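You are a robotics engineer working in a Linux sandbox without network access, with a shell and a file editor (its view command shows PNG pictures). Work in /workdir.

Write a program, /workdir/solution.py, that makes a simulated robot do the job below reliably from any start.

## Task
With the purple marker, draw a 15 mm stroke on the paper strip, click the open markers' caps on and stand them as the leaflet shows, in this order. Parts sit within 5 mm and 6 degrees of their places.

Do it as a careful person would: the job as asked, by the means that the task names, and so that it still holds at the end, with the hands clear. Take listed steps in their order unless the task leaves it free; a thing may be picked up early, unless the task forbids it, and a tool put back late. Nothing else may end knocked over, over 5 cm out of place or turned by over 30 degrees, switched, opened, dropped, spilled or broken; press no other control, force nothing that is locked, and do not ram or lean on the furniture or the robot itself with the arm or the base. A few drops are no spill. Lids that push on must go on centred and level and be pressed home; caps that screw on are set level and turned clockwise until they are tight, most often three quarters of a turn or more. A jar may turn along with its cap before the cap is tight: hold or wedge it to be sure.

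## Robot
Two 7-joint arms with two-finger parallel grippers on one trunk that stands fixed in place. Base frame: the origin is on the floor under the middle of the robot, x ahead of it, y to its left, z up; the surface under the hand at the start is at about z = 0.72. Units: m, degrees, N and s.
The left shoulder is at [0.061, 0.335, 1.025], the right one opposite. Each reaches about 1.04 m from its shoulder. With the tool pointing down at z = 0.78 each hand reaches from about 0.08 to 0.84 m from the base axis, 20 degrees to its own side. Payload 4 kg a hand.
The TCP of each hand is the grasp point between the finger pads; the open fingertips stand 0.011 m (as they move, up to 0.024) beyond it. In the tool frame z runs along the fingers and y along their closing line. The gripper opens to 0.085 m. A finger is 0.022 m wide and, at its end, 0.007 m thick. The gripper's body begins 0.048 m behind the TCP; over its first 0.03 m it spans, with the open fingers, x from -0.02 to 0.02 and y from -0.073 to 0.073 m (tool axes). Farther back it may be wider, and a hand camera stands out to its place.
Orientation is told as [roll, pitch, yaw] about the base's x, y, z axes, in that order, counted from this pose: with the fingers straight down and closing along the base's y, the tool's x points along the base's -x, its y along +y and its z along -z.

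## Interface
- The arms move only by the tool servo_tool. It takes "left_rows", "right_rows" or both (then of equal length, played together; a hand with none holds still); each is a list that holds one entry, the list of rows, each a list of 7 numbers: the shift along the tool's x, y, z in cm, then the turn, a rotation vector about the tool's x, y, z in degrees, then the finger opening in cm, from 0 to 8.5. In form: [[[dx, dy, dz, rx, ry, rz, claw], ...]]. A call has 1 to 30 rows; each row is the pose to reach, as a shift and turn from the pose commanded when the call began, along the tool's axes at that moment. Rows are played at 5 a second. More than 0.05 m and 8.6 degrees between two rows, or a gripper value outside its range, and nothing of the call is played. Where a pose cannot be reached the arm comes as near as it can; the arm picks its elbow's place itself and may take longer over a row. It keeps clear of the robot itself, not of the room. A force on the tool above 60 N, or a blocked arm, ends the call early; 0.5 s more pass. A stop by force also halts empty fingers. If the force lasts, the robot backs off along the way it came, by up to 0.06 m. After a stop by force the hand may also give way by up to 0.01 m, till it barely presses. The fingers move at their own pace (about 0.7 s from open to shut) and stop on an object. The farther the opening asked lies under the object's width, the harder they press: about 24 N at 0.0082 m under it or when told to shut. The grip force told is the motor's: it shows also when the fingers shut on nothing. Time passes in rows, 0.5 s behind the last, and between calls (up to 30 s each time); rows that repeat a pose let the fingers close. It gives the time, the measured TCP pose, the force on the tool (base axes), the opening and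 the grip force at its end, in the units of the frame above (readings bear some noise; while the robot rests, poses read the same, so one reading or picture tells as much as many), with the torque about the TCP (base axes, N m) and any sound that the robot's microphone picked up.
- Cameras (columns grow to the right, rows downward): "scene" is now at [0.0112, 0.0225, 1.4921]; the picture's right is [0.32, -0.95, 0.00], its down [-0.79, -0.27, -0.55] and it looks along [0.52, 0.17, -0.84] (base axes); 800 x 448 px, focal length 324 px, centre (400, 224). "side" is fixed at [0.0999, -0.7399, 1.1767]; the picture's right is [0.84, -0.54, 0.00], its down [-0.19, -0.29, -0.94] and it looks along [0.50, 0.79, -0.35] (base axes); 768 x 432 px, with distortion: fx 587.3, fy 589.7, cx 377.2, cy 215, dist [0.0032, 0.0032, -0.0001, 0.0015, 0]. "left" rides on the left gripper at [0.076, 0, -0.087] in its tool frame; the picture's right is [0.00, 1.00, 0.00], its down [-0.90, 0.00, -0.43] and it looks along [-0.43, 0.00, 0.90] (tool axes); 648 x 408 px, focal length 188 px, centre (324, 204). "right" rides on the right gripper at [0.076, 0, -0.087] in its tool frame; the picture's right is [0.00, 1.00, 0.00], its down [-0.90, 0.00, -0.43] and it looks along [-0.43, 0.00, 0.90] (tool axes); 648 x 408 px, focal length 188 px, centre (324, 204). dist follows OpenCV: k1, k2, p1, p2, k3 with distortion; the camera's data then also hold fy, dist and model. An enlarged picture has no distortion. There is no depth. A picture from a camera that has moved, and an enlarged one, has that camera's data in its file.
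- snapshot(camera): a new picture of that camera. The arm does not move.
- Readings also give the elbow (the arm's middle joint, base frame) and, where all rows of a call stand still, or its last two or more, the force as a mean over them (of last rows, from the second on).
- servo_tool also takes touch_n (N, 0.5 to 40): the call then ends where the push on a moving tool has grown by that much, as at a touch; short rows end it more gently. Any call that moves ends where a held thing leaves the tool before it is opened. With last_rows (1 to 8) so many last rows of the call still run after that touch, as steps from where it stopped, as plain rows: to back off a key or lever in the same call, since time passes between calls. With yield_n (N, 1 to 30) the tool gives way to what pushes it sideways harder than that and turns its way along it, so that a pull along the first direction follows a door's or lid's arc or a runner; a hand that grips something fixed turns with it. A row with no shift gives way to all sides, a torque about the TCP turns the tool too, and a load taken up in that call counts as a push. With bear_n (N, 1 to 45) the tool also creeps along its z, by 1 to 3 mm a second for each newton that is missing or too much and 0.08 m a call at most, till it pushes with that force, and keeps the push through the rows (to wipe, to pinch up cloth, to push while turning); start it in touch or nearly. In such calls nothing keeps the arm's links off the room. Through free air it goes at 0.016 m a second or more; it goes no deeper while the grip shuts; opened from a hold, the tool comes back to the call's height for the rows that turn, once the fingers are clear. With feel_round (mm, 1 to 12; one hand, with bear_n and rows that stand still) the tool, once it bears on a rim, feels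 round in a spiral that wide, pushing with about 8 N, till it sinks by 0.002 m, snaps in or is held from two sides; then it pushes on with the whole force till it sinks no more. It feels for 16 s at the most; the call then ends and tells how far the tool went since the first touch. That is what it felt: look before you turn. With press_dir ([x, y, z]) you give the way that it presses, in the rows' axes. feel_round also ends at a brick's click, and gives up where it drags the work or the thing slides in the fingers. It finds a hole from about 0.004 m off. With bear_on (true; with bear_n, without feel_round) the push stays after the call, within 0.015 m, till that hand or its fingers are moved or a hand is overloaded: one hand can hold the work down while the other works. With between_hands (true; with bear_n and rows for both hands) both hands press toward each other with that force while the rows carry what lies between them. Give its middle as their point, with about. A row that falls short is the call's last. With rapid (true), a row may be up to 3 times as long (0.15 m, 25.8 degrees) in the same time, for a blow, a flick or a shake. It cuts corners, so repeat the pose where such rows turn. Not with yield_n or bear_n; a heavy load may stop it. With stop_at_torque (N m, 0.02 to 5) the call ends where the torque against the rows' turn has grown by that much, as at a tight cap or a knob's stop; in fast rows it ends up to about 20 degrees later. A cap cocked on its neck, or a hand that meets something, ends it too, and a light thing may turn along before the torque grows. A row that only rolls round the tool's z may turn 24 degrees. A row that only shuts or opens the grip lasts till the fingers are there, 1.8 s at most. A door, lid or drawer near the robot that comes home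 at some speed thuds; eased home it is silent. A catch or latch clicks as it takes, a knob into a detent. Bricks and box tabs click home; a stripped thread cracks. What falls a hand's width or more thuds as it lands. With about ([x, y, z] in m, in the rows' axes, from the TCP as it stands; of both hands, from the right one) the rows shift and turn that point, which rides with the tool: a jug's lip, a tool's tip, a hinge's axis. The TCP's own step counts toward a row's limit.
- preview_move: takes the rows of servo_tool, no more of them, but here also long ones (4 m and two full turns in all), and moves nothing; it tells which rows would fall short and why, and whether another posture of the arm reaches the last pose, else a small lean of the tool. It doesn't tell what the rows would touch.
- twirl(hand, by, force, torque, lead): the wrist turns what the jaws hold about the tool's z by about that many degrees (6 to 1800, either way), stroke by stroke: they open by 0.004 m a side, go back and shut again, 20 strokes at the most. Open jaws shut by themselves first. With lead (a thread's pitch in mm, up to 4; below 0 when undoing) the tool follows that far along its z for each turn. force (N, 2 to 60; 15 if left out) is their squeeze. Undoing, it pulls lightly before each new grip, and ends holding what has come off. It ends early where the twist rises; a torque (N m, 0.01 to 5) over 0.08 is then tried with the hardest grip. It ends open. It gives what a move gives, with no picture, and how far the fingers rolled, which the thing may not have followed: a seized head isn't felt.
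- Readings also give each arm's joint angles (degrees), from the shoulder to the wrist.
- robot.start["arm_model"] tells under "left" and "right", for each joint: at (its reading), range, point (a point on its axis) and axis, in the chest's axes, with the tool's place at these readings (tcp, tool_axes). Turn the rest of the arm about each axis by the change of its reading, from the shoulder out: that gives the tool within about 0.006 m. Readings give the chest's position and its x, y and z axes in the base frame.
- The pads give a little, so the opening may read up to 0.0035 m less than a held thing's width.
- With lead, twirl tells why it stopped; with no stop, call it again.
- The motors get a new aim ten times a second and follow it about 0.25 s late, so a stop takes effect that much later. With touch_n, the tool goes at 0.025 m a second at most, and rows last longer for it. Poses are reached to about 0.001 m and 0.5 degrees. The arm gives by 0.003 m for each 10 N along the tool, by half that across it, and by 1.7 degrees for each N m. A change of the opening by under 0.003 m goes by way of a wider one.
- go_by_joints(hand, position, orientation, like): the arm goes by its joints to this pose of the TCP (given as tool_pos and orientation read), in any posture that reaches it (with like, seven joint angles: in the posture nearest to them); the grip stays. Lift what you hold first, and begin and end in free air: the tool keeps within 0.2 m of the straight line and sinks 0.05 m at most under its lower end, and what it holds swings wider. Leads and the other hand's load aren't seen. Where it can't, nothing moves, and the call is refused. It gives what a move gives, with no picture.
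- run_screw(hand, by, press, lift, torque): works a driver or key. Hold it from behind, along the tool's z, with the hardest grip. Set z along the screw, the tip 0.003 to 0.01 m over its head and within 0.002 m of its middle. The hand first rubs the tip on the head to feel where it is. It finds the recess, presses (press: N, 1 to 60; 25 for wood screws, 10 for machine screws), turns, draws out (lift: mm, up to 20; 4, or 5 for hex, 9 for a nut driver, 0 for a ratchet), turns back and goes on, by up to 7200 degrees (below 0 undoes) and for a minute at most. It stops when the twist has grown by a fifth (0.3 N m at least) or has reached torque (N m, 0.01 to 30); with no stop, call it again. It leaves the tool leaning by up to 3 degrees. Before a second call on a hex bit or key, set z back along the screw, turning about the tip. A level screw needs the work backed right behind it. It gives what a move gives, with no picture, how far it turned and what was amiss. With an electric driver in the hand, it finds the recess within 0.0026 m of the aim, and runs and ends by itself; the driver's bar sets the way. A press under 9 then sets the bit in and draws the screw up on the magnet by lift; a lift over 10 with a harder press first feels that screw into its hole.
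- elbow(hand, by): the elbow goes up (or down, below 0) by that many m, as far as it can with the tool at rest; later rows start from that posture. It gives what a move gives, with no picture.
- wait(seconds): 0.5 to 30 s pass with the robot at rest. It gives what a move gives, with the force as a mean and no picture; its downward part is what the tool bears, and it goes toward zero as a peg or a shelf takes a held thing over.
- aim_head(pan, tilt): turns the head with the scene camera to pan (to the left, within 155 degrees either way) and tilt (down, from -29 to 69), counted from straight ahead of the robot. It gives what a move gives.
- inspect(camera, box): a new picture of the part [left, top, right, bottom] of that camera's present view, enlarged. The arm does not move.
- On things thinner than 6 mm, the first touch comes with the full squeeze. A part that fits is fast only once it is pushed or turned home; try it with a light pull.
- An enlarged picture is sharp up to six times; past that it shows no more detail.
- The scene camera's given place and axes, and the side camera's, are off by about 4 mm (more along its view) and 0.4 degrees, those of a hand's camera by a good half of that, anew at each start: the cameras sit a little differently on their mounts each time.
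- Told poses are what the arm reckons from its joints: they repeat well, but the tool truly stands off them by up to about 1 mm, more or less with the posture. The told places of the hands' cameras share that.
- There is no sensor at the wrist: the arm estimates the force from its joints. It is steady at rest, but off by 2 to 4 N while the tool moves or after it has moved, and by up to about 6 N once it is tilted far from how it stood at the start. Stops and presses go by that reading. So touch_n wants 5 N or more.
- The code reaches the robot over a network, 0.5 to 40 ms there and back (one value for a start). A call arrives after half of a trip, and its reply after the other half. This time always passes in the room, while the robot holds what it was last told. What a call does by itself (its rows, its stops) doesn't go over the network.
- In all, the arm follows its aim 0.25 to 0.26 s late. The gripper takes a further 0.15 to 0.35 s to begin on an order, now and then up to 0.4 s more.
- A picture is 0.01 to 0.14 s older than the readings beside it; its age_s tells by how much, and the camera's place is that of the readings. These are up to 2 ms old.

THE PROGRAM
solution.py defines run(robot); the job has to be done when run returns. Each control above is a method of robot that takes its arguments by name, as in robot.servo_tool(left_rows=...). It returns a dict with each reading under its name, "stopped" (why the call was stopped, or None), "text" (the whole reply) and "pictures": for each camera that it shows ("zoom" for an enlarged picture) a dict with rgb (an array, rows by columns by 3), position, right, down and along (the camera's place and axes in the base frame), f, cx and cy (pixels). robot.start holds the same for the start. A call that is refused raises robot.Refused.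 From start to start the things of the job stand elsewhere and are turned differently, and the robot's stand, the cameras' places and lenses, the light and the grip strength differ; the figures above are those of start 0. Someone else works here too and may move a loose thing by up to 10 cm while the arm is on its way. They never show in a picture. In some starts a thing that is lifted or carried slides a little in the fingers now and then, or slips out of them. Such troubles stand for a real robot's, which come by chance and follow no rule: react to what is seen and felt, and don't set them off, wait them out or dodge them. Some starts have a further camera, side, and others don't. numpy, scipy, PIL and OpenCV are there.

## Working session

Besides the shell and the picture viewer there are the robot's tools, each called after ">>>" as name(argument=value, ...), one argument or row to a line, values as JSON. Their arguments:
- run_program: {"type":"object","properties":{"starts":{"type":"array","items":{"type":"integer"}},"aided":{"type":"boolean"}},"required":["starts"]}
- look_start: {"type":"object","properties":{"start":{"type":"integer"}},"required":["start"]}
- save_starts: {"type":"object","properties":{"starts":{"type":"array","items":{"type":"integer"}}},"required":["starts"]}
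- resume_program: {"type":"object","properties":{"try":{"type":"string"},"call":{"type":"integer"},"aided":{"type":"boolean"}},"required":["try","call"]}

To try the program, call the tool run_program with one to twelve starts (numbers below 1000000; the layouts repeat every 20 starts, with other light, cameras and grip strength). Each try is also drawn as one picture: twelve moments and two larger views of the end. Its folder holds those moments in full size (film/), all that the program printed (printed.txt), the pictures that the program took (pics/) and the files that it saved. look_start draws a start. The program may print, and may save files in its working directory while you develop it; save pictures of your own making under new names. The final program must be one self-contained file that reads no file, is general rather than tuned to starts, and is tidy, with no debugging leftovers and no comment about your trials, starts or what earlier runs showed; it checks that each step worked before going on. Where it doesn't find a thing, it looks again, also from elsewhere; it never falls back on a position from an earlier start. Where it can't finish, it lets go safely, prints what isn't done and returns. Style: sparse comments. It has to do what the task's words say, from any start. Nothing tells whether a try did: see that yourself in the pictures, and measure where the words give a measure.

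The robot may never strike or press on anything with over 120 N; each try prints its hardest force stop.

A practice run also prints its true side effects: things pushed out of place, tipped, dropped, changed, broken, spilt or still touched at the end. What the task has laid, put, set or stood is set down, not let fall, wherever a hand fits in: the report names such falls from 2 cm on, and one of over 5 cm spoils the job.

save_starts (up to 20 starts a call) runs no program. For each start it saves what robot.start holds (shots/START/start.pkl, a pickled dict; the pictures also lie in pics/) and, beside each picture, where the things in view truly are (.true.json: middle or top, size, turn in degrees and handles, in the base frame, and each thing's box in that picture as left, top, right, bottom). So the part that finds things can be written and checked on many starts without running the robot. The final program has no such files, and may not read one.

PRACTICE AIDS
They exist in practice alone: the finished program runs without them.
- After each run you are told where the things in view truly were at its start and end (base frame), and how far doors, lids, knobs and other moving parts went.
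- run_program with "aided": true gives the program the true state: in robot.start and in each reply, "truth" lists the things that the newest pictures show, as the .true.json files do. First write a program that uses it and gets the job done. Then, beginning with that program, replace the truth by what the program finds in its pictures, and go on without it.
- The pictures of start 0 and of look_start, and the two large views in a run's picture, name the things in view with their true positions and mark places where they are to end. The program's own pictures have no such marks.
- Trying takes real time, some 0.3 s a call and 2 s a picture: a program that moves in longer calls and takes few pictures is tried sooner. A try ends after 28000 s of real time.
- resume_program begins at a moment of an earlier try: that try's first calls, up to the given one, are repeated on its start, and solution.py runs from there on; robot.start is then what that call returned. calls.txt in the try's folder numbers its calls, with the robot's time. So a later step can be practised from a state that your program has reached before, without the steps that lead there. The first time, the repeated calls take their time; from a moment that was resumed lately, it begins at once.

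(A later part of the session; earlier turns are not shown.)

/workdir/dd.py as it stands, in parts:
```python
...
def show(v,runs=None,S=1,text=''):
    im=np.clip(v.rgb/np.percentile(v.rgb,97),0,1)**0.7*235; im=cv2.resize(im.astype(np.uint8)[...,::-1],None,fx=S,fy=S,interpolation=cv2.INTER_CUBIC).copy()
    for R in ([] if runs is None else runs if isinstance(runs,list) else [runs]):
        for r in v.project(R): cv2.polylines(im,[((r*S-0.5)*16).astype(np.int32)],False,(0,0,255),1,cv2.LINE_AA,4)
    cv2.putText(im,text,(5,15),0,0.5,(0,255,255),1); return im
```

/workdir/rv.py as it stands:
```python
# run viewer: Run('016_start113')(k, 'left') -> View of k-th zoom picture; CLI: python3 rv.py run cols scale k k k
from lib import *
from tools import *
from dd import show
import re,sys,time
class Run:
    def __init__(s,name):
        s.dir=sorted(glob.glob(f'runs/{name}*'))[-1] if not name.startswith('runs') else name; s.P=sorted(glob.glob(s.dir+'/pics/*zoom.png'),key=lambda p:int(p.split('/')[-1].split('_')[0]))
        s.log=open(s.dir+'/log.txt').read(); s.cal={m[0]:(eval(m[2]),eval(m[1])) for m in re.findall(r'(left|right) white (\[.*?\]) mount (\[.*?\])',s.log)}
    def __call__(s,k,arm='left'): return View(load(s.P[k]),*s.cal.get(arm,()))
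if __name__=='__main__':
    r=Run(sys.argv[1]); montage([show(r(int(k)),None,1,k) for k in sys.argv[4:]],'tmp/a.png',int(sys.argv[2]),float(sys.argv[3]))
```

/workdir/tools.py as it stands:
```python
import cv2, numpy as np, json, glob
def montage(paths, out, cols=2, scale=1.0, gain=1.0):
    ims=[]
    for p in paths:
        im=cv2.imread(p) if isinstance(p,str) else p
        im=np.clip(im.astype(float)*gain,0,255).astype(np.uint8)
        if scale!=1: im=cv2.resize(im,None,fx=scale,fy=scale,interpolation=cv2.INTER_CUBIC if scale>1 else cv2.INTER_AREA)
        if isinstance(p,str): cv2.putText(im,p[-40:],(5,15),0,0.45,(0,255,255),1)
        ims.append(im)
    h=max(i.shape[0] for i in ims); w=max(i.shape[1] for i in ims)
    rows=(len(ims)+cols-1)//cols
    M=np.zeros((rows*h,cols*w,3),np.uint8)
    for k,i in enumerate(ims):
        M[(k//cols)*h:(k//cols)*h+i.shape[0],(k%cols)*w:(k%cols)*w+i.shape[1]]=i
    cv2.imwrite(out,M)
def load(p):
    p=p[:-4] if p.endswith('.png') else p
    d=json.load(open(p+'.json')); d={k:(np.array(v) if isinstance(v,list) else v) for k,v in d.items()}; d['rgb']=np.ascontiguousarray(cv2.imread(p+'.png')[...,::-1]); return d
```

>>> run_program(
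  starts=[301,303,306,308,312,314,317,319],
  aided=true,
)

```text
start 301: the program ran to its end; ended at 1645 s after 1039 calls; force stops 0; side effects: none; picture: runs/028_start301/film.png
truly, at the start (base frame, m): purple marker middle [0.566, -0.268, 0.738], turned -94.0 degrees; paper strip middle [0.725, -0.128, 0.724], its own corners [[0.576, -0.082, 0.722], [0.578, -0.175, 0.739], [0.869, -0.168, 0.747], [0.872, -0.077, 0.727]], 100% lying open; bamboo stand middle [0.624, 0.001, 0.743], turned 99.0 degrees; yellow marker middle [0.558, -0.361, 0.738], turned -94.0 degrees; orange marker middle [0.57, -0.206, 0.738], turned -94.0 degrees; pink marker middle [0.553, -0.423, 0.738], turned -95.0 degrees; lime marker middle [0.561, -0.33, 0.738], turned -95.0 degrees; teal marker middle [0.568, -0.237, 0.738], turned -95.0 degrees; brown marker middle [0.556, -0.39, 0.738], turned -94.0 degrees; grey marker middle [0.563, -0.299, 0.738], turned -94.0 degrees; yellow marker cap middle [0.606, 0.274, 0.745], turned -94.0 degrees; orange marker cap middle [0.647, 0.228, 0.745], turned -94.0 degrees; pink marker cap middle [0.613, 0.357, 0.745], turned -94.0 degrees; purple marker cap middle [0.653, 0.312, 0.745], turned -94.0 degrees; lime marker cap middle [0.603, 0.232, 0.745], turned -94.0 degrees; teal marker cap middle [0.657, 0.354, 0.745], turned -94.0 degrees
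truly, at the end (base frame, m): purple marker middle [0.585, 0.059, 0.794], turned 32.0 degrees; paper strip middle [0.724, -0.127, 0.727], its own corners [[0.576, -0.083, 0.722], [0.578, -0.177, 0.735], [0.869, -0.171, 0.737], [0.87, -0.076, 0.726]], 99% lying open; bamboo stand middle [0.624, 0.001, 0.743], turned 99.0 degrees; yellow marker middle [0.604, -0.066, 0.794], turned 31.0 degrees; orange marker middle [0.598, -0.024, 0.794], turned -16.0 degrees; pink marker middle [0.553, -0.426, 0.738], turned -94.0 degrees; lime marker middle [0.651, -0.058, 0.794], turned 5.0 degrees; teal marker middle [0.643, -0.017, 0.794], turned 11.0 degrees; brown marker middle [0.637, 0.024, 0.794], turned -39.0 degrees; grey marker middle [0.631, 0.065, 0.794], turned -35.0 degrees; yellow marker cap middle [0.604, -0.066, 0.849], turned -95.0 degrees; orange marker cap middle [0.598, -0.024, 0.849], turned -94.0 degrees; pink marker cap middle [0.613, 0.358, 0.745], turned -95.0 degrees; purple marker cap middle [0.585, 0.059, 0.849], turned -94.0 degrees; lime marker cap middle [0.651, -0.058, 0.849], turned -99.0 degrees; teal marker cap middle [0.643, -0.017, 0.849], turned -91.0 degrees
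the pink marker is not where it was; looking again
the pink marker is not where it was; looking again
the pink marker is not where it was; looking again
the pink marker is not where it was; looking again
the pink marker is not where it was; looking again
the pink marker is not where it was; looking again
the pink marker is not where it was; looking again
the pink marker is not where it was; looking again
the pink marker is not where it was; looking again
the pink marker is not where it was; looking again
the pink marker is not where it was; looking again
the pink marker is not where it was; looking again
it is not clear which way the grey capped marker lies; looking again
the right fingers missed; looking again
Not done: cap the pink marker, stand the pink marker

start 303: the program ran to its end; ended at 1200 s after 729 calls; force stops 0; side effects: none; picture: runs/028_start303/film.png
truly, at the start (base frame, m): purple marker middle [0.539, -0.126, 0.738], turned -89.0 degrees; paper strip middle [0.676, 0.023, 0.726], its own corners [[0.526, 0.066, 0.723], [0.529, -0.026, 0.744], [0.826, -0.02, 0.734], [0.822, 0.075, 0.72]], 100% lying open; bamboo stand middle [0.656, 0.123, 0.745], turned -52.0 degrees; yellow marker middle [0.54, -0.219, 0.738], turned -89.0 degrees; orange marker middle [0.539, -0.064, 0.738], turned -89.0 degrees; pink marker middle [0.541, -0.281, 0.738], turned -89.0 degrees; lime marker middle [0.54, -0.188, 0.738], turned -89.0 degrees; teal marker middle [0.539, -0.095, 0.738], turned -89.0 degrees; brown marker middle [0.541, -0.248, 0.738], turned -89.0 degrees; grey marker middle [0.54, -0.157, 0.738], turned -89.0 degrees; yellow marker cap middle [0.532, 0.417, 0.745], turned -89.0 degrees; orange marker cap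 middle [0.577, 0.376, 0.745], turned -89.0 degrees; pink marker cap middle [0.531, 0.501, 0.745], turned -89.0 degrees; purple marker cap middle [0.576, 0.46, 0.745], turned -89.0 degrees; lime marker cap middle [0.533, 0.375, 0.745], turned -89.0 degrees; teal marker cap middle [0.575, 0.502, 0.745], turned -89.0 degrees
truly, at the end (base frame, m): purple marker middle [0.716, 0.092, 0.796], turned 29.0 degrees; paper strip middle [0.676, 0.023, 0.726], its own corners [[0.526, 0.066, 0.723], [0.529, -0.026, 0.744], [0.826, -0.02, 0.733], [0.823, 0.075, 0.72]], 100% lying open; bamboo stand middle [0.656, 0.123, 0.745], turned -52.0 degrees; yellow marker middle [0.64, 0.192, 0.794], turned 34.0 degrees; orange marker middle [0.665, 0.158, 0.795], turned -11.0 degrees; pink marker middle [0.691, 0.126, 0.795], turned 10.0 degrees; lime marker middle [0.603, 0.164, 0.794], turned 12.0 degrees; teal marker middle [0.629, 0.131, 0.795], turned 9.0 degrees; brown marker middle [0.654, 0.097, 0.796], turned -34.0 degrees; grey marker middle [0.681, 0.065, 0.796], turned -14.0 degrees; yellow marker cap middle [0.639, 0.192, 0.849], turned -84.0 degrees; orange marker cap middle [0.665, 0.159, 0.85], turned -85.0 degrees; pink marker cap middle [0.69, 0.127, 0.851], turned -87.0 degrees; purple marker cap middle [0.716, 0.093, 0.852], turned -92.0 degrees; lime marker cap middle [0.603, 0.165, 0.85], turned -83.0 degrees; teal marker cap middle [0.628, 0.132, 0.85], turned -89.0 degrees
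All done.

start 306: the program ran to its end; ended at 1232 s after 729 calls; force stops 0; side effects: none; picture: runs/028_start306/film.png
truly, at the start (base frame, m): purple marker middle [0.529, -0.279, 0.738], turned -90.0 degrees; paper strip middle [0.675, -0.078, 0.728], its own corners [[0.526, -0.034, 0.724], [0.536, -0.114, 0.769], [0.824, -0.12, 0.742], [0.821, -0.026, 0.724]], 96% lying open; bamboo stand middle [0.628, -0.003, 0.743], turned 104.0 degrees; yellow marker middle [0.528, -0.372, 0.738], turned -90.0 degrees; orange marker middle [0.529, -0.217, 0.738], turned -90.0 degrees; pink marker middle [0.528, -0.434, 0.738], turned -90.0 degrees; lime marker middle [0.529, -0.341, 0.738], turned -90.0 degrees; teal marker middle [0.529, -0.248, 0.738], turned -90.0 degrees; brown marker middle [0.528, -0.402, 0.738], turned -90.0 degrees; grey marker middle [0.529, -0.31, 0.738], turned -90.0 degrees; yellow marker cap middle [0.529, 0.264, 0.745], turned -90.0 degrees; orange marker cap middle [0.573, 0.222, 0.745], turned -90.0 degrees; pink marker cap middle [0.53, 0.348, 0.745], turned -90.0 degrees; purple marker cap middle [0.573, 0.306, 0.745], turned -90.0 degrees; lime marker cap middle [0.529, 0.222, 0.745], turned -90.0 degrees; teal marker cap middle [0.574, 0.348, 0.745], turned -90.0 degrees
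truly, at the end (base frame, m): purple marker middle [0.585, 0.05, 0.794], turned 33.0 degrees; paper strip middle [0.656, -0.08, 0.73], its own corners [[0.506, -0.073, 0.755], [0.553, -0.143, 0.787], [0.805, -0.098, 0.738], [0.788, -0.005, 0.721]], 92% lying open; bamboo stand middle [0.629, -0.003, 0.743], turned 105.0 degrees; yellow marker middle [0.617, -0.071, 0.794], turned 35.0 degrees; orange marker middle [0.606, -0.031, 0.794], turned -11.0 degrees; pink marker middle [0.595, 0.011, 0.794], turned 11.0 degrees; lime marker middle [0.661, -0.06, 0.794], turned 11.0 degrees; teal marker middle [0.651, -0.019, 0.794], turned 12.0 degrees; brown marker middle [0.64, 0.023, 0.794], turned -36.0 degrees; grey marker middle [0.629, 0.062, 0.794], turned -13.0 degrees; yellow marker cap middle [0.616, -0.071, 0.849], turned -87.0 degrees; orange marker cap middle [0.606, -0.031, 0.849], turned -83.0 degrees; pink marker cap middle [0.594, 0.01, 0.849], turned -88.0 degrees; purple marker cap middle [0.584, 0.05, 0.849], turned -88.0 degrees; lime marker cap middle [0.661, -0.06, 0.85], turned -87.0 degrees; teal marker cap middle [0.65, -0.019, 0.85], turned -86.0 degrees
All done.

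start 308: the program ran to its end; ended at 1744 s after 1075 calls; force stops 0; side effects: none; picture: runs/028_start308/film.png
truly, at the start (base frame, m): purple marker middle [0.442, -0.237, 0.738], turned -90.0 degrees; paper strip middle [0.575, -0.077, 0.724], its own corners [[0.426, -0.032, 0.722], [0.427, -0.126, 0.735], [0.724, -0.122, 0.732], [0.723, -0.027, 0.721]], 100% lying open; bamboo stand middle [0.467, 0.002, 0.743], turned -137.0 degrees; yellow marker middle [0.442, -0.33, 0.738], turned -90.0 degrees; orange marker middle [0.443, -0.175, 0.738], turned -90.0 degrees; pink marker middle [0.442, -0.392, 0.738], turned -90.0 degrees; lime marker middle [0.442, -0.299, 0.738], turned -90.0 degrees; teal marker middle [0.443, -0.206, 0.738], turned -90.0 degrees; brown marker middle [0.442, -0.359, 0.738], turned -90.0 degrees; grey marker middle [0.442, -0.268, 0.738], turned -90.0 degrees; yellow marker cap middle [0.444, 0.306, 0.745], turned -90.0 degrees; orange marker cap middle [0.487, 0.264, 0.745], turned -90.0 degrees; pink marker cap middle [0.444, 0.39, 0.745], turned -90.0 degrees; purple marker cap middle [0.488, 0.348, 0.745], turned -90.0 degrees; lime marker cap middle [0.443, 0.264, 0.745], turned -90.0 degrees; teal marker cap middle [0.488, 0.39, 0.745], turned -90.0 degrees
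truly, at the end (base frame, m): purple marker middle [0.442, -0.062, 0.794], turned 29.0 degrees; paper strip middle [0.575, -0.078, 0.724], its own corners [[0.426, -0.032, 0.722], [0.427, -0.127, 0.733], [0.724, -0.123, 0.732], [0.723, -0.028, 0.722]], 100% lying open; bamboo stand middle [0.467, 0.002, 0.743], turned -137.0 degrees; yellow marker middle [0.444, -0.332, 0.74], turned -86.0 degrees; orange marker middle [0.503, -0.005, 0.794], turned -11.0 degrees; pink marker middle [0.471, -0.034, 0.794], turned 10.0 degrees; lime marker middle [0.501, 0.058, 0.794], turned 11.0 degrees; teal marker middle [0.471, 0.029, 0.794], turned 8.0 degrees; brown marker middle [0.44, 0.001, 0.794], turned -36.0 degrees; grey marker middle [0.409, -0.028, 0.794], turned -13.0 degrees; yellow marker cap middle [0.499, -0.332, 0.743], turned -96.0 degrees; orange marker cap middle [0.503, -0.005, 0.849], turned -89.0 degrees; pink marker cap middle [0.471, -0.034, 0.849], turned -88.0 degrees; purple marker cap middle [0.442, -0.062, 0.849], turned -93.0 degrees; lime marker cap middle [0.501, 0.058, 0.849], turned -88.0 degrees; teal marker cap middle [0.471, 0.029, 0.849], turned -91.0 degrees
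the marker and its hole do not show; looking again
the marker and its hole do not show; looking again
the marker and its hole do not show; looking again
the marker and its hole do not show; looking again
the marker and its hole do not show; looking again
the marker and its hole do not show; looking again
the marker and its hole do not show; looking again
the marker and its hole do not show; looking again
the marker and its hole do not show; looking again
the marker and its hole do not show; looking again
the marker and its hole do not show; looking again
the marker and its hole do not show; looking again
Not done: stand the yellow marker

start 312: the program ran to its end; ended at 1384 s after 802 calls; force stops 0; side effects: none; picture: runs/028_start312/film.png
truly, at the start (base frame, m): purple marker middle [0.549, -0.07, 0.738], turned -90.0 degrees; paper strip middle [0.675, 0.072, 0.726], its own corners [[0.527, 0.121, 0.72], [0.526, 0.029, 0.742], [0.823, 0.025, 0.737], [0.824, 0.119, 0.72]], 100% lying open; bamboo stand middle [0.644, 0.211, 0.743], turned 73.0 degrees; yellow marker middle [0.549, -0.163, 0.738], turned -90.0 degrees; orange marker middle [0.549, -0.008, 0.738], turned -90.0 degrees; pink marker middle [0.55, -0.225, 0.738], turned -90.0 degrees; lime marker middle [0.549, -0.132, 0.738], turned -90.0 degrees; teal marker middle [0.549, -0.039, 0.738], turned -90.0 degrees; brown marker middle [0.549, -0.192, 0.738], turned -90.0 degrees; grey marker middle [0.549, -0.101, 0.738], turned -90.0 degrees; yellow marker cap middle [0.545, 0.474, 0.745], turned -90.0 degrees; orange marker cap middle [0.589, 0.432, 0.745], turned -90.0 degrees; pink marker cap middle [0.545, 0.558, 0.745], turned -90.0 degrees; purple marker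 cap middle [0.589, 0.516, 0.745], turned -90.0 degrees; lime marker cap middle [0.545, 0.432, 0.745], turned -90.0 degrees; teal marker cap middle [0.589, 0.558, 0.745], turned -90.0 degrees
truly, at the end (base frame, m): purple marker middle [0.633, 0.28, 0.794], turned 31.0 degrees; paper strip middle [0.675, 0.072, 0.726], its own corners [[0.527, 0.124, 0.72], [0.525, 0.032, 0.742], [0.822, 0.023, 0.737], [0.824, 0.117, 0.72]], 99% lying open; bamboo stand middle [0.644, 0.211, 0.743], turned 73.0 degrees; yellow marker middle [0.598, 0.159, 0.794], turned 29.0 degrees; orange marker middle [0.61, 0.2, 0.794], turned -13.0 degrees; pink marker middle [0.621, 0.24, 0.794], turned 9.0 degrees; lime marker middle [0.642, 0.147, 0.794], turned 8.0 degrees; teal marker middle [0.654, 0.187, 0.794], turned 9.0 degrees; brown marker middle [0.666, 0.226, 0.794], turned -35.0 degrees; grey marker middle [0.678, 0.268, 0.794], turned -15.0 degrees; yellow marker cap middle [0.597, 0.159, 0.849], turned -97.0 degrees; orange marker cap middle [0.609, 0.201, 0.849], turned -87.0 degrees; pink marker cap middle [0.621, 0.24, 0.849], turned -86.0 degrees; purple marker cap middle [0.633, 0.28, 0.849], turned -92.0 degrees; lime marker cap middle [0.641, 0.147, 0.85], turned -93.0 degrees; teal marker cap middle [0.653, 0.187, 0.85], turned -89.0 degrees
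the purple capped marker is not where it was; looking again
the purple capped marker is not where it was; looking on
All done.

start 314: the program ran to its end; ended at 1227 s after 777 calls; force stops 0; side effects: none; picture: runs/028_start314/film.png
truly, at the start (base frame, m): purple marker middle [0.531, -0.146, 0.738], turned -90.0 degrees; paper strip middle [0.675, 0.023, 0.724], its own corners [[0.526, 0.069, 0.72], [0.527, -0.024, 0.738], [0.824, -0.022, 0.733], [0.823, 0.073, 0.72]], 100% lying open; bamboo stand middle [0.561, 0.212, 0.743], turned 76.0 degrees; yellow marker middle [0.53, -0.239, 0.738], turned -90.0 degrees; orange marker middle [0.531, -0.084, 0.738], turned -90.0 degrees; pink marker middle [0.529, -0.301, 0.738], turned -91.0 degrees; lime marker middle [0.53, -0.208, 0.738], turned -91.0 degrees; teal marker middle [0.531, -0.115, 0.738], turned -91.0 degrees; brown marker middle [0.53, -0.269, 0.738], turned -91.0 degrees; grey marker middle [0.53, -0.177, 0.738], turned -90.0 degrees; yellow marker cap middle [0.534, 0.397, 0.745], turned -91.0 degrees; orange marker cap middle [0.577, 0.355, 0.745], turned -91.0 degrees; pink marker cap middle [0.534, 0.481, 0.745], turned -91.0 degrees; purple marker cap middle [0.578, 0.439, 0.745], turned -91.0 degrees; lime marker cap middle [0.533, 0.355, 0.745], turned -91.0 degrees; teal marker cap middle [0.578, 0.481, 0.745], turned -91.0 degrees
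truly, at the end (base frame, m): purple marker middle [0.547, 0.28, 0.794], turned 32.0 degrees; paper strip middle [0.676, 0.023, 0.724], its own corners [[0.526, 0.068, 0.72], [0.528, -0.025, 0.738], [0.825, -0.02, 0.733], [0.823, 0.074, 0.72]], 100% lying open; bamboo stand middle [0.561, 0.212, 0.743], turned 76.0 degrees; yellow marker middle [0.517, 0.157, 0.794], turned 34.0 degrees; orange marker middle [0.527, 0.198, 0.794], turned -13.0 degrees; pink marker middle [0.538, 0.239, 0.794], turned 10.0 degrees; lime marker middle [0.562, 0.146, 0.794], turned 11.0 degrees; teal marker middle [0.572, 0.188, 0.794], turned 10.0 degrees; brown marker middle [0.582, 0.228, 0.794], turned -36.0 degrees; grey marker middle [0.592, 0.269, 0.794], turned -15.0 degrees; yellow marker cap middle [0.517, 0.157, 0.849], turned -85.0 degrees; orange marker cap middle [0.527, 0.198, 0.849], turned -88.0 degrees; pink marker cap middle [0.538, 0.239, 0.849], turned -87.0 degrees; purple marker cap middle [0.547, 0.28, 0.849], turned -90.0 degrees; lime marker cap middle [0.562, 0.146, 0.849], turned -88.0 degrees; teal marker cap middle [0.572, 0.188, 0.849], turned -89.0 degrees
the pink marker does not go into its hole; looking again
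All done.

start 317: the program ran to its end; ended at 1294 s after 769 calls; force stops 0; side effects: none; picture: runs/028_start317/film.png
truly, at the start (base frame, m): purple marker middle [0.527, -0.198, 0.738], turned -92.0 degrees; paper strip middle [0.675, -0.028, 0.724], its own corners [[0.525, 0.017, 0.722], [0.527, -0.076, 0.735], [0.824, -0.073, 0.733], [0.822, 0.022, 0.72]], 100% lying open; bamboo stand middle [0.548, 0.074, 0.743], turned -126.0 degrees; yellow marker middle [0.524, -0.291, 0.738], turned -92.0 degrees; orange marker middle [0.529, -0.136, 0.738], turned -92.0 degrees; pink marker middle [0.522, -0.353, 0.738], turned -92.0 degrees; lime marker middle [0.525, -0.26, 0.738], turned -92.0 degrees; teal marker middle [0.528, -0.167, 0.738], turned -92.0 degrees; brown marker middle [0.523, -0.32, 0.738], turned -92.0 degrees; grey marker middle [0.526, -0.229, 0.738], turned -92.0 degrees; yellow marker cap middle [0.541, 0.345, 0.745], turned -92.0 degrees; orange marker cap middle [0.584, 0.302, 0.745], turned -92.0 degrees; pink marker cap middle [0.544, 0.429, 0.745], turned -92.0 degrees; purple marker cap middle [0.586, 0.386, 0.745], turned -92.0 degrees; lime marker cap middle [0.54, 0.303, 0.745], turned -92.0 degrees; teal marker cap middle [0.588, 0.428, 0.745], turned -92.0 degrees
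truly, at the end (base frame, m): purple marker middle [0.534, 0.006, 0.794], turned 26.0 degrees; paper strip middle [0.676, -0.028, 0.724], its own corners [[0.526, 0.017, 0.722], [0.528, -0.077, 0.736], [0.825, -0.072, 0.733], [0.823, 0.023, 0.72]], 100% lying open; bamboo stand middle [0.549, 0.074, 0.743], turned -126.0 degrees; yellow marker middle [0.609, 0.107, 0.794], turned 31.0 degrees; orange marker middle [0.584, 0.074, 0.794], turned -12.0 degrees; pink marker middle [0.56, 0.039, 0.794], turned 10.0 degrees; lime marker middle [0.572, 0.135, 0.794], turned 9.0 degrees; teal marker middle [0.548, 0.101, 0.794], turned 10.0 degrees; brown marker middle [0.522, 0.067, 0.794], turned -35.0 degrees; grey marker middle [0.497, 0.033, 0.794], turned -11.0 degrees; yellow marker cap middle [0.609, 0.107, 0.849], turned -92.0 degrees; orange marker cap middle [0.584, 0.074, 0.849], turned -87.0 degrees; pink marker cap middle [0.56, 0.039, 0.849], turned -88.0 degrees; purple marker cap middle [0.534, 0.006, 0.849], turned -95.0 degrees; lime marker cap middle [0.572, 0.135, 0.849], turned -90.0 degrees; teal marker cap middle [0.548, 0.101, 0.849], turned -90.0 degrees
the right fingers missed; looking again
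All done.

start 319: the program ran to its end; ended at 1253 s after 743 calls; force stops 0; side effects: none; picture: runs/028_start319/film.png
truly, at the start (base frame, m): purple marker middle [0.635, -0.245, 0.738], turned -88.0 degrees; paper strip middle [0.725, -0.077, 0.724], its own corners [[0.576, -0.032, 0.72], [0.577, -0.124, 0.738], [0.874, -0.122, 0.733], [0.873, -0.027, 0.72]], 100% lying open; bamboo stand middle [0.642, 0.077, 0.744], turned 157.0 degrees; yellow marker middle [0.638, -0.338, 0.738], turned -88.0 degrees; orange marker middle [0.634, -0.183, 0.738], turned -88.0 degrees; pink marker middle [0.64, -0.4, 0.738], turned -88.0 degrees; lime marker middle [0.637, -0.307, 0.738], turned -88.0 degrees; teal marker middle [0.635, -0.214, 0.738], turned -88.0 degrees; brown marker middle [0.639, -0.367, 0.738], turned -88.0 degrees; grey marker middle [0.636, -0.275, 0.738], turned -88.0 degrees; yellow marker cap middle [0.619, 0.298, 0.745], turned -88.0 degrees; orange marker cap middle [0.664, 0.258, 0.745], turned -88.0 degrees; pink marker cap middle [0.616, 0.382, 0.745], turned -88.0 degrees; purple marker cap middle [0.662, 0.342, 0.745], turned -88.0 degrees; lime marker cap middle [0.62, 0.256, 0.745], turned -88.0 degrees; teal marker cap middle [0.66, 0.384, 0.745], turned -88.0 degrees
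truly, at the end (base frame, m): purple marker middle [0.571, 0.074, 0.794], turned 33.0 degrees; paper strip middle [0.725, -0.08, 0.724], its own corners [[0.577, -0.031, 0.72], [0.576, -0.124, 0.738], [0.873, -0.128, 0.733], [0.874, -0.033, 0.72]], 100% lying open; bamboo stand middle [0.642, 0.076, 0.744], turned 157.0 degrees; yellow marker middle [0.687, 0.024, 0.796], turned 31.0 degrees; orange marker middle [0.649, 0.041, 0.795], turned -12.0 degrees; pink marker middle [0.61, 0.057, 0.795], turned 9.0 degrees; lime marker middle [0.705, 0.067, 0.796], turned 10.0 degrees; teal marker middle [0.667, 0.083, 0.796], turned 10.0 degrees; brown marker middle [0.628, 0.1, 0.795], turned -33.0 degrees; grey marker middle [0.59, 0.116, 0.795], turned -12.0 degrees; yellow marker cap middle [0.686, 0.024, 0.851], turned -93.0 degrees; orange marker cap middle [0.648, 0.04, 0.851], turned -84.0 degrees; pink marker cap middle [0.609, 0.057, 0.85], turned -86.0 degrees; purple marker cap middle [0.571, 0.074, 0.849], turned -86.0 degrees; lime marker cap middle [0.704, 0.067, 0.852], turned -87.0 degrees; teal marker cap middle [0.666, 0.083, 0.851], turned -88.0 degrees
a move of the left arm was refused: it found no way there; nothing moved; looking again
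All done.
```

```bash
cd /workdir; grep -h "pink marker close\|pink marker examine" runs/028_start301/log.txt | head -8; echo; grep -n "SETBACK" runs/028_start*/log.txt | grep -v "pink marker is not\|do not show"; echo; grep "yellow hole\|yellow pass\|yellow before\|yellow cap close\|left gap" runs/028_start308/log.txt | sed -n 1,40p
```

```text
203/p49 pink marker examine [ 552.1 -468.9  739.4   -4.4]
203/p49 pink marker close [ 557.8 -451.7  741.3  170.6] 0.2863 grey 0.5915
222/p52 pink marker examine [ 552.1 -468.9  739.4   -4.4]
222/p52 pink marker close [ 558.  -452.8  740.1  170.8] 0.2908 grey 0.583
241/p55 pink marker examine [ 552.1 -468.9  739.4   -4.4]
241/p55 pink marker close [ 556.9 -451.   742.2  170. ] 0.2626 brown 0.8556
260/p58 pink marker examine [ 552.1 -468.9  739.4   -4.4]
260/p58 pink marker close [ 556.4 -454.1  739.9  169.7] 0.2785 grey 0.5916

runs/028_start301/log.txt:874:937/p173 SETBACK ('grey',) it is not clear which way the grey capped marker lies
runs/028_start301/log.txt:891:963/p176 SETBACK ('grey',) the right fingers missed
runs/028_start312/log.txt:80:089/p23 SETBACK ('purple',) the purple capped marker is not where it was
runs/028_start312/log.txt:92:108/p25 SETBACK (recover) the purple capped marker is not where it was
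runs/028_start314/log.txt:520:569/p125 SETBACK ('pink',) the pink marker does not go into its hole
runs/028_start317/log.txt:615:690/p146 SETBACK ('grey',) the right fingers missed
runs/028_start319/log.txt:488:459/p100 SETBACK ('yellow',) a move of the left arm was refused: it found no way there; nothing moved

059/p16 left gap 0.0164
095/p25 yellow cap close [442.1 306.5 728. ] 0.6911
098/p25 left gap 0.0167
127/p31 yellow before laying [ 442.5 -329.2  737.5    0. ] ([-58.9  -0.1  15.3] [ 1.     0.    -0.005]) ([-58.3  -0.1  17.3] [ 1.     0.    -0.018]) 0.6477
142/p34 left gap 0.0164
185/p43 left gap 0.0164
228/p52 left gap 0.0164
272/p61 left gap 0.0164
316/p70 left gap 0.0164
365/p81 left gap 0.0167
423/p93 left gap 0.0167
455/p100 yellow before passing ([-58.  -0.  15.] [ 1.  0. -0.])
455/p100 yellow pass ([-58.3  -0.2  14.7] [ 1.     0.    -0.012]) 0.6494
459/p101 yellow cap close [550.5  70.1 992. ] 0.7013
462/p101 left gap 0.0167
472/p103 yellow hole [ 466.2    3.9  766.7 -136.6] 0.5998 0.2009 ([-44.4   0.9 136.9] [ 0.336  0.    -0.942]) 0.5122 off [-1.  -2.4  6.8]
488/p105 yellow hole [ 466.3    4.3  767.  -136.4] 0.5792 0.1847 ([-45.1   0.9 137.9] [ 0.335  0.    -0.942]) 0.5475 off [-1.1 -2.   8.1]
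504/p107 yellow hole [ 466.7    4.5  767.4 -136.5] 0.5766 0.1794 ([-44.    0.6 135.6] [ 0.337  0.    -0.942]) 0.5818 off [-0.3 -2.  11.4]
520/p109 yellow hole [ 466.7    4.3  767.7 -136.5] 0.5799 0.1768 ([-44.2   0.6 135.8] [ 0.336  0.    -0.942]) 0.6164 off [-0.8 -1.4  9.1]
536/p111 yellow hole [ 466.     3.2  764.8 -137. ] 0.5872 0.1731 ([-43.9   0.5 135. ] [ 0.338  0.    -0.941]) 0.6232 off [ 0.5  0.2 12.3]
552/p113 yellow hole [ 465.8    2.6  764.9 -136.5] 0.6025 0.1719 ([-44.1   0.5 135.2] [ 0.338  0.    -0.941]) 0.6109 off [ 0.2  1.  12.7]
636/p118 left gap 0.0167
674/p126 left gap 0.0164
719/p136 left gap 0.0164
759/p145 left gap 0.0164
799/p154 left gap 0.0164
837/p162 left gap 0.0164
892/p177 yellow before passing ([-58.  -0.  15.] [ 1. -0. -0.])
892/p177 yellow pass ([-58.8  -0.1  14.5] [ 0.999  0.    -0.053]) 0.5854
896/p178 yellow cap close [550.7  68.4 992. ] 0.6927
899/p178 left gap 0.0164
909/p180 yellow hole [ 466.4    3.1  764.9 -136.9] 0.5307 0.1786 ([-45.    0.4 136.7] [ 0.341  0.    -0.94 ]) 0.6228 off [-0.2 -0.5 10.7]
925/p182 yellow hole [ 467.7    1.8  767.4 -134.6] 0.4469 0.1812 ([-45.1   0.4 136.9] [ 0.341  0.    -0.94 ]) 0.6615 off [-0.9 -2.1  9.2]
941/p184 yellow hole [ 466.2    2.8  765.2 -136.8] 0.5194 0.176 ([-45.2   0.4 136.8] [ 0.341  0.    -0.94 ]) 0.6585 off [ 0.1 -0.7 12. ]
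957/p186 yellow hole [ 465.6    2.3  766.1 -136.6] 0.5136 0.1794 ([-45.    0.2 136.1] [ 0.346  0.    -0.938]) 0.6533 off [-0.9 -1.6 12.1]
973/p188 yellow hole [ 467.8    1.6  767.2 -134.5] 0.4728 0.1808 ([-44.8   0.2 135.5] [ 0.347  0.    -0.938]) 0.6606 off [-1.2 -1.7  9.3]
989/p190 yellow hole [ 465.9    2.6  765.2 -136.8] 0.5544 0.1783 ([-44.8   0.3 135.6] [ 0.344  0.    -0.939]) 0.6635 off [-0.4 -0.7 10.6]
```

```bash
cd /workdir; for s in 303 319; do grep -h "before laying\| laid \|capped marker close" runs/028_start$s/log.txt | cut -c1-220| head -32; echo; done
```

```text
077/p20 purple before laying [ 539.1 -126.   738.7    0.8] ([-58.3  -0.2  17. ] [ 1.     0.    -0.005]) ([-56.2   0.   16.8] [ 0.999  0.    -0.034]) 0.606
079/p20 purple laid [ 0.  0. -2.] [-0.7, -0.3, 1.2]
082/p21 purple capped marker close [ 539.2 -125.7  736.8    1.2] 0.7282 purple 0.06101
120/p29 yellow before laying [ 539.8 -218.9  738.6    0.8] ([-57.9  -0.3  16.1] [ 1.  0. -0.]) ([-57.6  -0.1  17.3] [ 1.     0.    -0.018]) 0.6294
122/p29 yellow laid [ 0.  0. -2.] [0.5, 0.2, 1.4]
125/p30 yellow capped marker close [ 540.3 -219.4  737.1    1. ] 0.7429 yellow 0.2317
163/p38 orange before laying [538.1 -64.9 738.4   0.8] ([-57.8  -0.   16.1] [ 1.     0.    -0.005]) ([-57.6  -0.5  16.4] [ 1.  0. -0.]) 0.5909
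165/p38 orange laid [ 0.  0. -2.] [-0.4, -0.5, 5.0]
168/p39 orange capped marker close [537.8 -65.  736.6   0.8] 0.7401 orange 0.2343
206/p47 pink before laying [ 540.6 -281.5  738.4    0.9] ([-57.9  -0.3  15.5] [ 1.     0.    -0.004]) ([-57.3   0.1  17.9] [ 1.     0.    -0.026]) 0.5926
208/p47 pink laid [-0.3  0.7 -0.6] [0.2, 0.8, 0.2]
211/p48 pink capped marker close [ 541.2 -280.3  737.1    0.8] 0.6975 pink 0.2495
249/p56 lime before laying [ 539.5 -187.6  738.2    0.7] ([-58.   -0.2  16.4] [ 1.     0.    -0.004]) ([-57.6  -0.1  16.7] [ 1.     0.    -0.018]) 0.6208
251/p56 lime laid [-0.1 -0.  -0.6] [-0.3, 0.9, 1.1]
254/p57 lime capped marker close [ 539.7 -188.4  736.8    0.7] 0.7303 lime 0.05799
292/p65 teal before laying [538.6 -94.8 738.6   0.9] ([-58.5  -0.2  17.5] [ 1.     0.    -0.007]) ([-58.1   0.1  17.9] [ 1.     0.    -0.013]) 0.6321
294/p65 teal laid [ 0.  0. -2.] [0.7, 1.1, 0.4]
297/p66 teal capped marker close [538.8 -95.1 736.9   1.1] 0.7582 teal 0.1845
336/p74 brown before laying [ 540.1 -248.9  738.3    0.8] ([-58.   -0.2  16.4] [ 1.     0.    -0.001]) ([-54.7  -0.2  14.7] [ 0.999  0.    -0.051]) 0.592
338/p74 brown laid [ 0.  0. -2.] [0.1, 0.3, 2.2]
341/p75 brown capped marker close [ 543.4 -248.8  739.3    1.1] 0.7332 brown 0.08368
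384/p85 grey before laying [ 539.3 -156.3  738.2    0.8] ([-58.   -0.2  16.9] [1. 0. 0.]) ([-57.4   0.1  19.3] [ 1.     0.    -0.027]) 0.6091
386/p85 grey laid [ 0.  0. -2.] [0.9, 0.0, 2.4]
389/p86 grey capped marker close [ 540.2 -156.8  737.4    0.9] 0.6954 grey 0.1253
396/p88 purple capped marker close [ 539.3 -125.1  737.     1. ] 0.7505 purple 0.1484
435/p96 yellow capped marker close [ 540.2 -218.2  734.8    1.1] 0.7345 yellow 0.1589
474/p104 orange capped marker close [537.8 -63.9 736.9   0.7] 0.7335 orange 0.1987
513/p112 pink capped marker close [ 540.8 -281.6  737.2    0.9] 0.716 pink 0.219
552/p120 lime capped marker close [ 539.4 -188.6  737.     1.2] 0.7473 lime 0.06627
590/p128 teal capped marker close [538.9 -95.8 737.    1.2] 0.7296 teal 0.1623
629/p136 brown capped marker close [ 543.6 -250.8  737.4    1.2] 0.6979 brown 0.09764
668/p144 grey capped marker close [ 540.1 -158.2  737.6    1. ] 0.7041 grey 0.02603

078/p20 purple before laying [ 635.2 -244.1  738.6    1.7] ([-57.5  -0.3  14.7] [1.    0.    0.002]) ([-56.4  -0.1  16.5] [ 1.     0.    -0.026]) 0.6509
080/p20 purple laid [ 0.6 -0.   0.5] [-0.3, 1.0, 0.0]
083/p21 purple capped marker close [ 636.1 -244.8  737.2    2. ] 0.73 purple 0.03744
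121/p29 yellow before laying [ 637.9 -338.1  738.6    1.8] ([-58.6  -0.4  15.6] [ 1.     0.    -0.015]) ([-58.3  -0.1  15.8] [ 1.     0.    -0.009]) 0.6508
123/p29 yellow laid [ 0.  0. -2.] [-1.3, 1.5, 2.7]
126/p30 yellow capped marker close [ 638.5 -337.3  737.1    2.2] 0.7707 yellow 0.3146
164/p38 orange before laying [ 633.4 -182.9  738.9    1.7] ([-58.3  -0.4  14.6] [ 1.    -0.     0.003]) ([-57.8  -0.2  17.1] [ 1.     0.    -0.015]) 0.6253
166/p38 orange laid [ 0.  0. -2.] [-0.7, -0.2, 4.1]
169/p39 orange capped marker close [ 633.8 -183.   737.1    1.5] 0.7659 orange 0.1419
207/p47 pink before laying [ 639.5 -400.9  738.5    1.8] ([-57.5  -0.3  15.8] [ 1.     0.    -0.005]) ([-57.3  -0.2  16.8] [ 1.     0.    -0.011]) 0.6161
209/p47 pink laid [ 0.  0. -2.] [-1.6, 0.6, 4.2]
212/p48 pink capped marker close [ 639.8 -401.   737.4    1.8] 0.7184 pink 0.2579
250/p56 lime before laying [ 636.9 -308.1  738.7    1.7] ([-57.8  -0.4  15.4] [ 1.     0.    -0.008]) ([-57.4  -0.1  16.8] [ 1.     0.    -0.016]) 0.6797
252/p56 lime laid [0.5 0.1 0.3] [-0.8, 0.5, 0.4]
255/p57 lime capped marker close [ 637.9 -307.7  737.7    2. ] 0.7516 lime 0.1006
293/p65 teal before laying [ 634.2 -214.2  738.7    1.7] ([-58.6  -0.4  15.4] [ 1.     0.    -0.003]) ([-58.3  -0.1  17.1] [ 1.     0.    -0.008]) 0.6383
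295/p65 teal laid [ 0.  0. -2.] [-2.2, -1.3, 3.9]
298/p66 teal capped marker close [ 634.4 -214.3  737.3    2. ] 0.7587 teal 0.2001
341/p76 brown before laying [ 638.7 -368.9  739.     1.8] ([-58.2  -0.5  15.3] [1.    0.    0.004]) ([-55.8  -0.2  16.2] [ 0.999  0.    -0.041]) 0.6324
343/p76 brown laid [ 0.  0. -2.] [-2.5, -0.9, 3.6]
346/p77 brown capped marker close [ 642.  -369.5  739.7    2. ] 0.7408 brown 0.0983
384/p85 grey before laying [ 636.1 -276.7  738.1    1.9] ([-58.3  -0.3  16.5] [ 1.     0.    -0.019]) ([-57.9  -0.5  16.4] [ 1.    0.   -0.01]) 0.6304
386/p85 grey laid [ 0.3 -0.4  0.2] [-0.4, 1.1, 0.1]
389/p86 grey capped marker close [ 636.3 -277.   737.5    1.9] 0.7397 grey 0.04574
396/p88 purple capped marker close [ 636.1 -246.   737.5    1.6] 0.739 purple 0.05047
435/p96 yellow capped marker close [ 638.7 -337.3  737.4    2. ] 0.7763 yellow 0.05035
489/p105 orange capped marker close [ 634.  -182.9  737.3    1.6] 0.7622 orange 0.08261
528/p113 pink capped marker close [ 640.  -401.1  737.3    1.8] 0.728 pink 0.2635
566/p121 lime capped marker close [ 638.  -307.7  737.4    2. ] 0.7479 lime 0.1089
605/p129 teal capped marker close [ 634.1 -213.8  737.3    1.9] 0.7586 teal 0.1841
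643/p137 brown capped marker close [ 639.5 -369.3  737.2    1.7] 0.708 brown 0.1216
682/p145 grey capped marker close [ 636.4 -276.6  737.5    1.7] 0.7171 grey 0.03582
```

```bash
cd /workdir; grep -n "p1[0-9] " runs/028_start301/log.txt | head -30 | cut -c1-160; sed -n 70,95p runs/028_start312/log.txt | cut -c1-200; python3 - <<'E'
from rv import *
a=Run('028_start301'); b=Run('028_start308'); c=Run('028_start303'); d=Run('028_start312')
montage([show(a(6,'right'),None,1,'301 p6'),show(a(7,'right'),None,1,'301 p7'),show(b(103),None,1,'308 p103'),show(c(75,'right'),None,1,'303 brown'),show(c(66,'right'),None,1,'303 teal'),show(d(23,'right'),None,1,'312 p23')],'tmp/a.png',2,1)
E
```

```text
32:033/p10 paper [ 698. -130.  721.    3.] 0.6819
33:035/p11 paper [ 724. -130.  721.    3.] 0.8677
34:035/p11 stroke [ 752.9 -108.5  721. ] -100 hold [ 594.7 -146.8  721. ] 68 9
35:039/p11 hold [ 1.2 -1.3  3.8] [-0.9, -0.6, 5.9]
36:045/p12   >> servo_tool t 90.3 stopped in row 20 (right hand): the force on the tool changed by as much as was asked; the commanded pose now lies on the row'
37:045/p12 right not arrived [ 0.6 -0.3 10.7] 
38:045/p12 touch [ 0.6 -0.3 -1.3] [0.2, 1.9, -0.4] [-0.9, 0.0, 6.6]
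39:047/p13 tint [-0.001, 0.004, 0.047, 0.143] [[8.0, 5.0], [11.0, 22.0], [11.0, 40.0]]
40:047/p13 drawn 0.0006 0.008448
41:049/p13   >> servo_tool t 99.9 stopped in row 19 (right hand): the force on the tool changed by as much as was asked; the commanded pose now lies on the row'
42:049/p13 right not arrived [ 1.6 -1.2 10.6] 
43:049/p13 touch [ 1.6 -1.2 -1.4] [0.2, 0.6, 1.7] [-1.7, 0.3, 6.4]
44:051/p14 tint [-0.001, 0.004, 0.135, 0.269] [[17.0, 82.0]]
45:051/p14 drawn 0.001 0.019
46:052/p14 right joints [20.9, 22.7, 21.6, 87.4, -9.4, 51.6, 2.1]
47:053/p14 left not arrived [  0.8  -0.2 -10.7] [-35.4, 3.4, -17.4, 114.3, -17.1, 48.6, 53.2]
48:054/p14 left joints [-45.5, 3.3, -28.2, 112.3, -15.1, 50.9, 50.8]
49:056/p15 purple cap [0.38, 0.27] [653.5 313.6 728. ]
50:056/p15 yellow cap [0.63] [606.2 275.2 728. ]
51:056/p15 orange cap [0.56, 0.45] [646.6 230.5 728. ]
52:056/p15 pink cap [0.44, 0.38] [613.4 358.5 728. ]
53:056/p15 lime cap [0.49, 0.32] [603.  233.8 728. ]
54:056/p15 teal cap [0.47] [656.1 355.7 728. ]
55:056/p15 brown cap [0.47, 0.35] [649.9 272.3 728. ]
56:056/p15 grey cap [0.45, 0.35] [609.8 316.4 728. ]
57:058/p16 purple cap [0.41] [654.  312.8 728. ]
58:058/p16 yellow cap [0.6] [606.2 274.5 728. ]
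59:058/p16 orange cap [0.59] [647.5 229.4 728. ]
60:058/p16 pink cap [0.45] [612.6 358.4 728. ]
61:058/p16 lime cap [0.51] [603.1 232.1 728. ]
080/p21   marker [548.  -40.  739.1   0.4] 0.75 teal 0.24
080/p21   marker [ 548.8 -225.5  738.9    0.2] 0.73 pink 0.08
080/p21   marker [548.   -9.1 739.3   0.3] 0.73 orange 0.25
080/p21   marker [ 548.9 -193.1  738.3    0.1] 0.68 brown 0.12
080/p21 tray 5 0.00843 [0.1 0.3 0.  0. ]
080/p21 AGREE {'yellow': [-0.2, 0.3, 0.4, -0.1], 'orange': [0.1, 0.4, -0.2, -0.0], 'pink': [0.0, 0.3, 0.1, 0.1], 'teal': [0.1, 0.5, -0.3, 0.1], 'brown': [0.1, 0.1, -0.6, 0.0], 'purple': [0.1, 0.3, 0.0
084/p22 purple before laying [548.6 -70.4 738.7   0.2] ([-59.   -0.1  15.9] [1.    0.    0.006]) ([-56.2  -0.3  17.1] [ 0.999  0.    -0.053]) 0.6017
086/p22 purple laid [ 0.  0. -2.] [-0.8, 1.9, 2.0]
089/p23 purple capped marker examine [548.6 -70.4 738.7   0.2]
089/p23 purple capped marker close [554.4 -71.6 740.2 180. ] 0.6879 grey 0.7077
089/p23 SETBACK ('purple',) the purple capped marker is not where it was
093/p23 left joints [-14.1, 2.1, 4.8, 113.2, -17.9, 51.5, 53.6]
096/p23 right joints [-62.2, 30.0, -102.2, 115.0, -131.6, -62.2, 122.6]
101/p23 left joints [-14.0, 2.1, 4.9, 113.2, -17.9, 51.5, 53.6]
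102/p23 left joints [-14.0, 2.0, 4.9, 113.3, -17.9, 51.4, 53.6]
104/p24 purple fallen capped marker [553.1 -71.6 728.3   0.8] 0.6492 0.04331
104/p24 purple fallen capped marker [560.4 -48.5 727.8 -24.2] 0.3978 0.04165
104/p24 purple fallen capped marker [554.6 -87.  728.6  27.7] 0.3708 0.2155
104/p24 purple fallen capped marker [ 572.3 -126.8  728.2   66.9] 0.332 0.195
104/p24 purple fallen capped marker [ 505.9 -128.4  722.9  292.7] 0.3935 0.4422
108/p25 purple capped marker examine [553.1 -71.6 728.3   0.8]
108/p25 purple capped marker close [554.7 -72.  742.  180.5] 0.6394 grey 0.7117
108/p25 SETBACK (recover) the purple capped marker is not where it was
110/p26 purple fallen capped marker [549.5 -27.2 726.7   0.9] 0.4549 0.4677
110/p26 purple fallen capped marker [564.5 -27.8 729.5   2.3] 0.4253 0.4164
112/p27 purple fallen capped marker [ 576.  -158.8  727.8   64.6] 0.3265 0.4518
```

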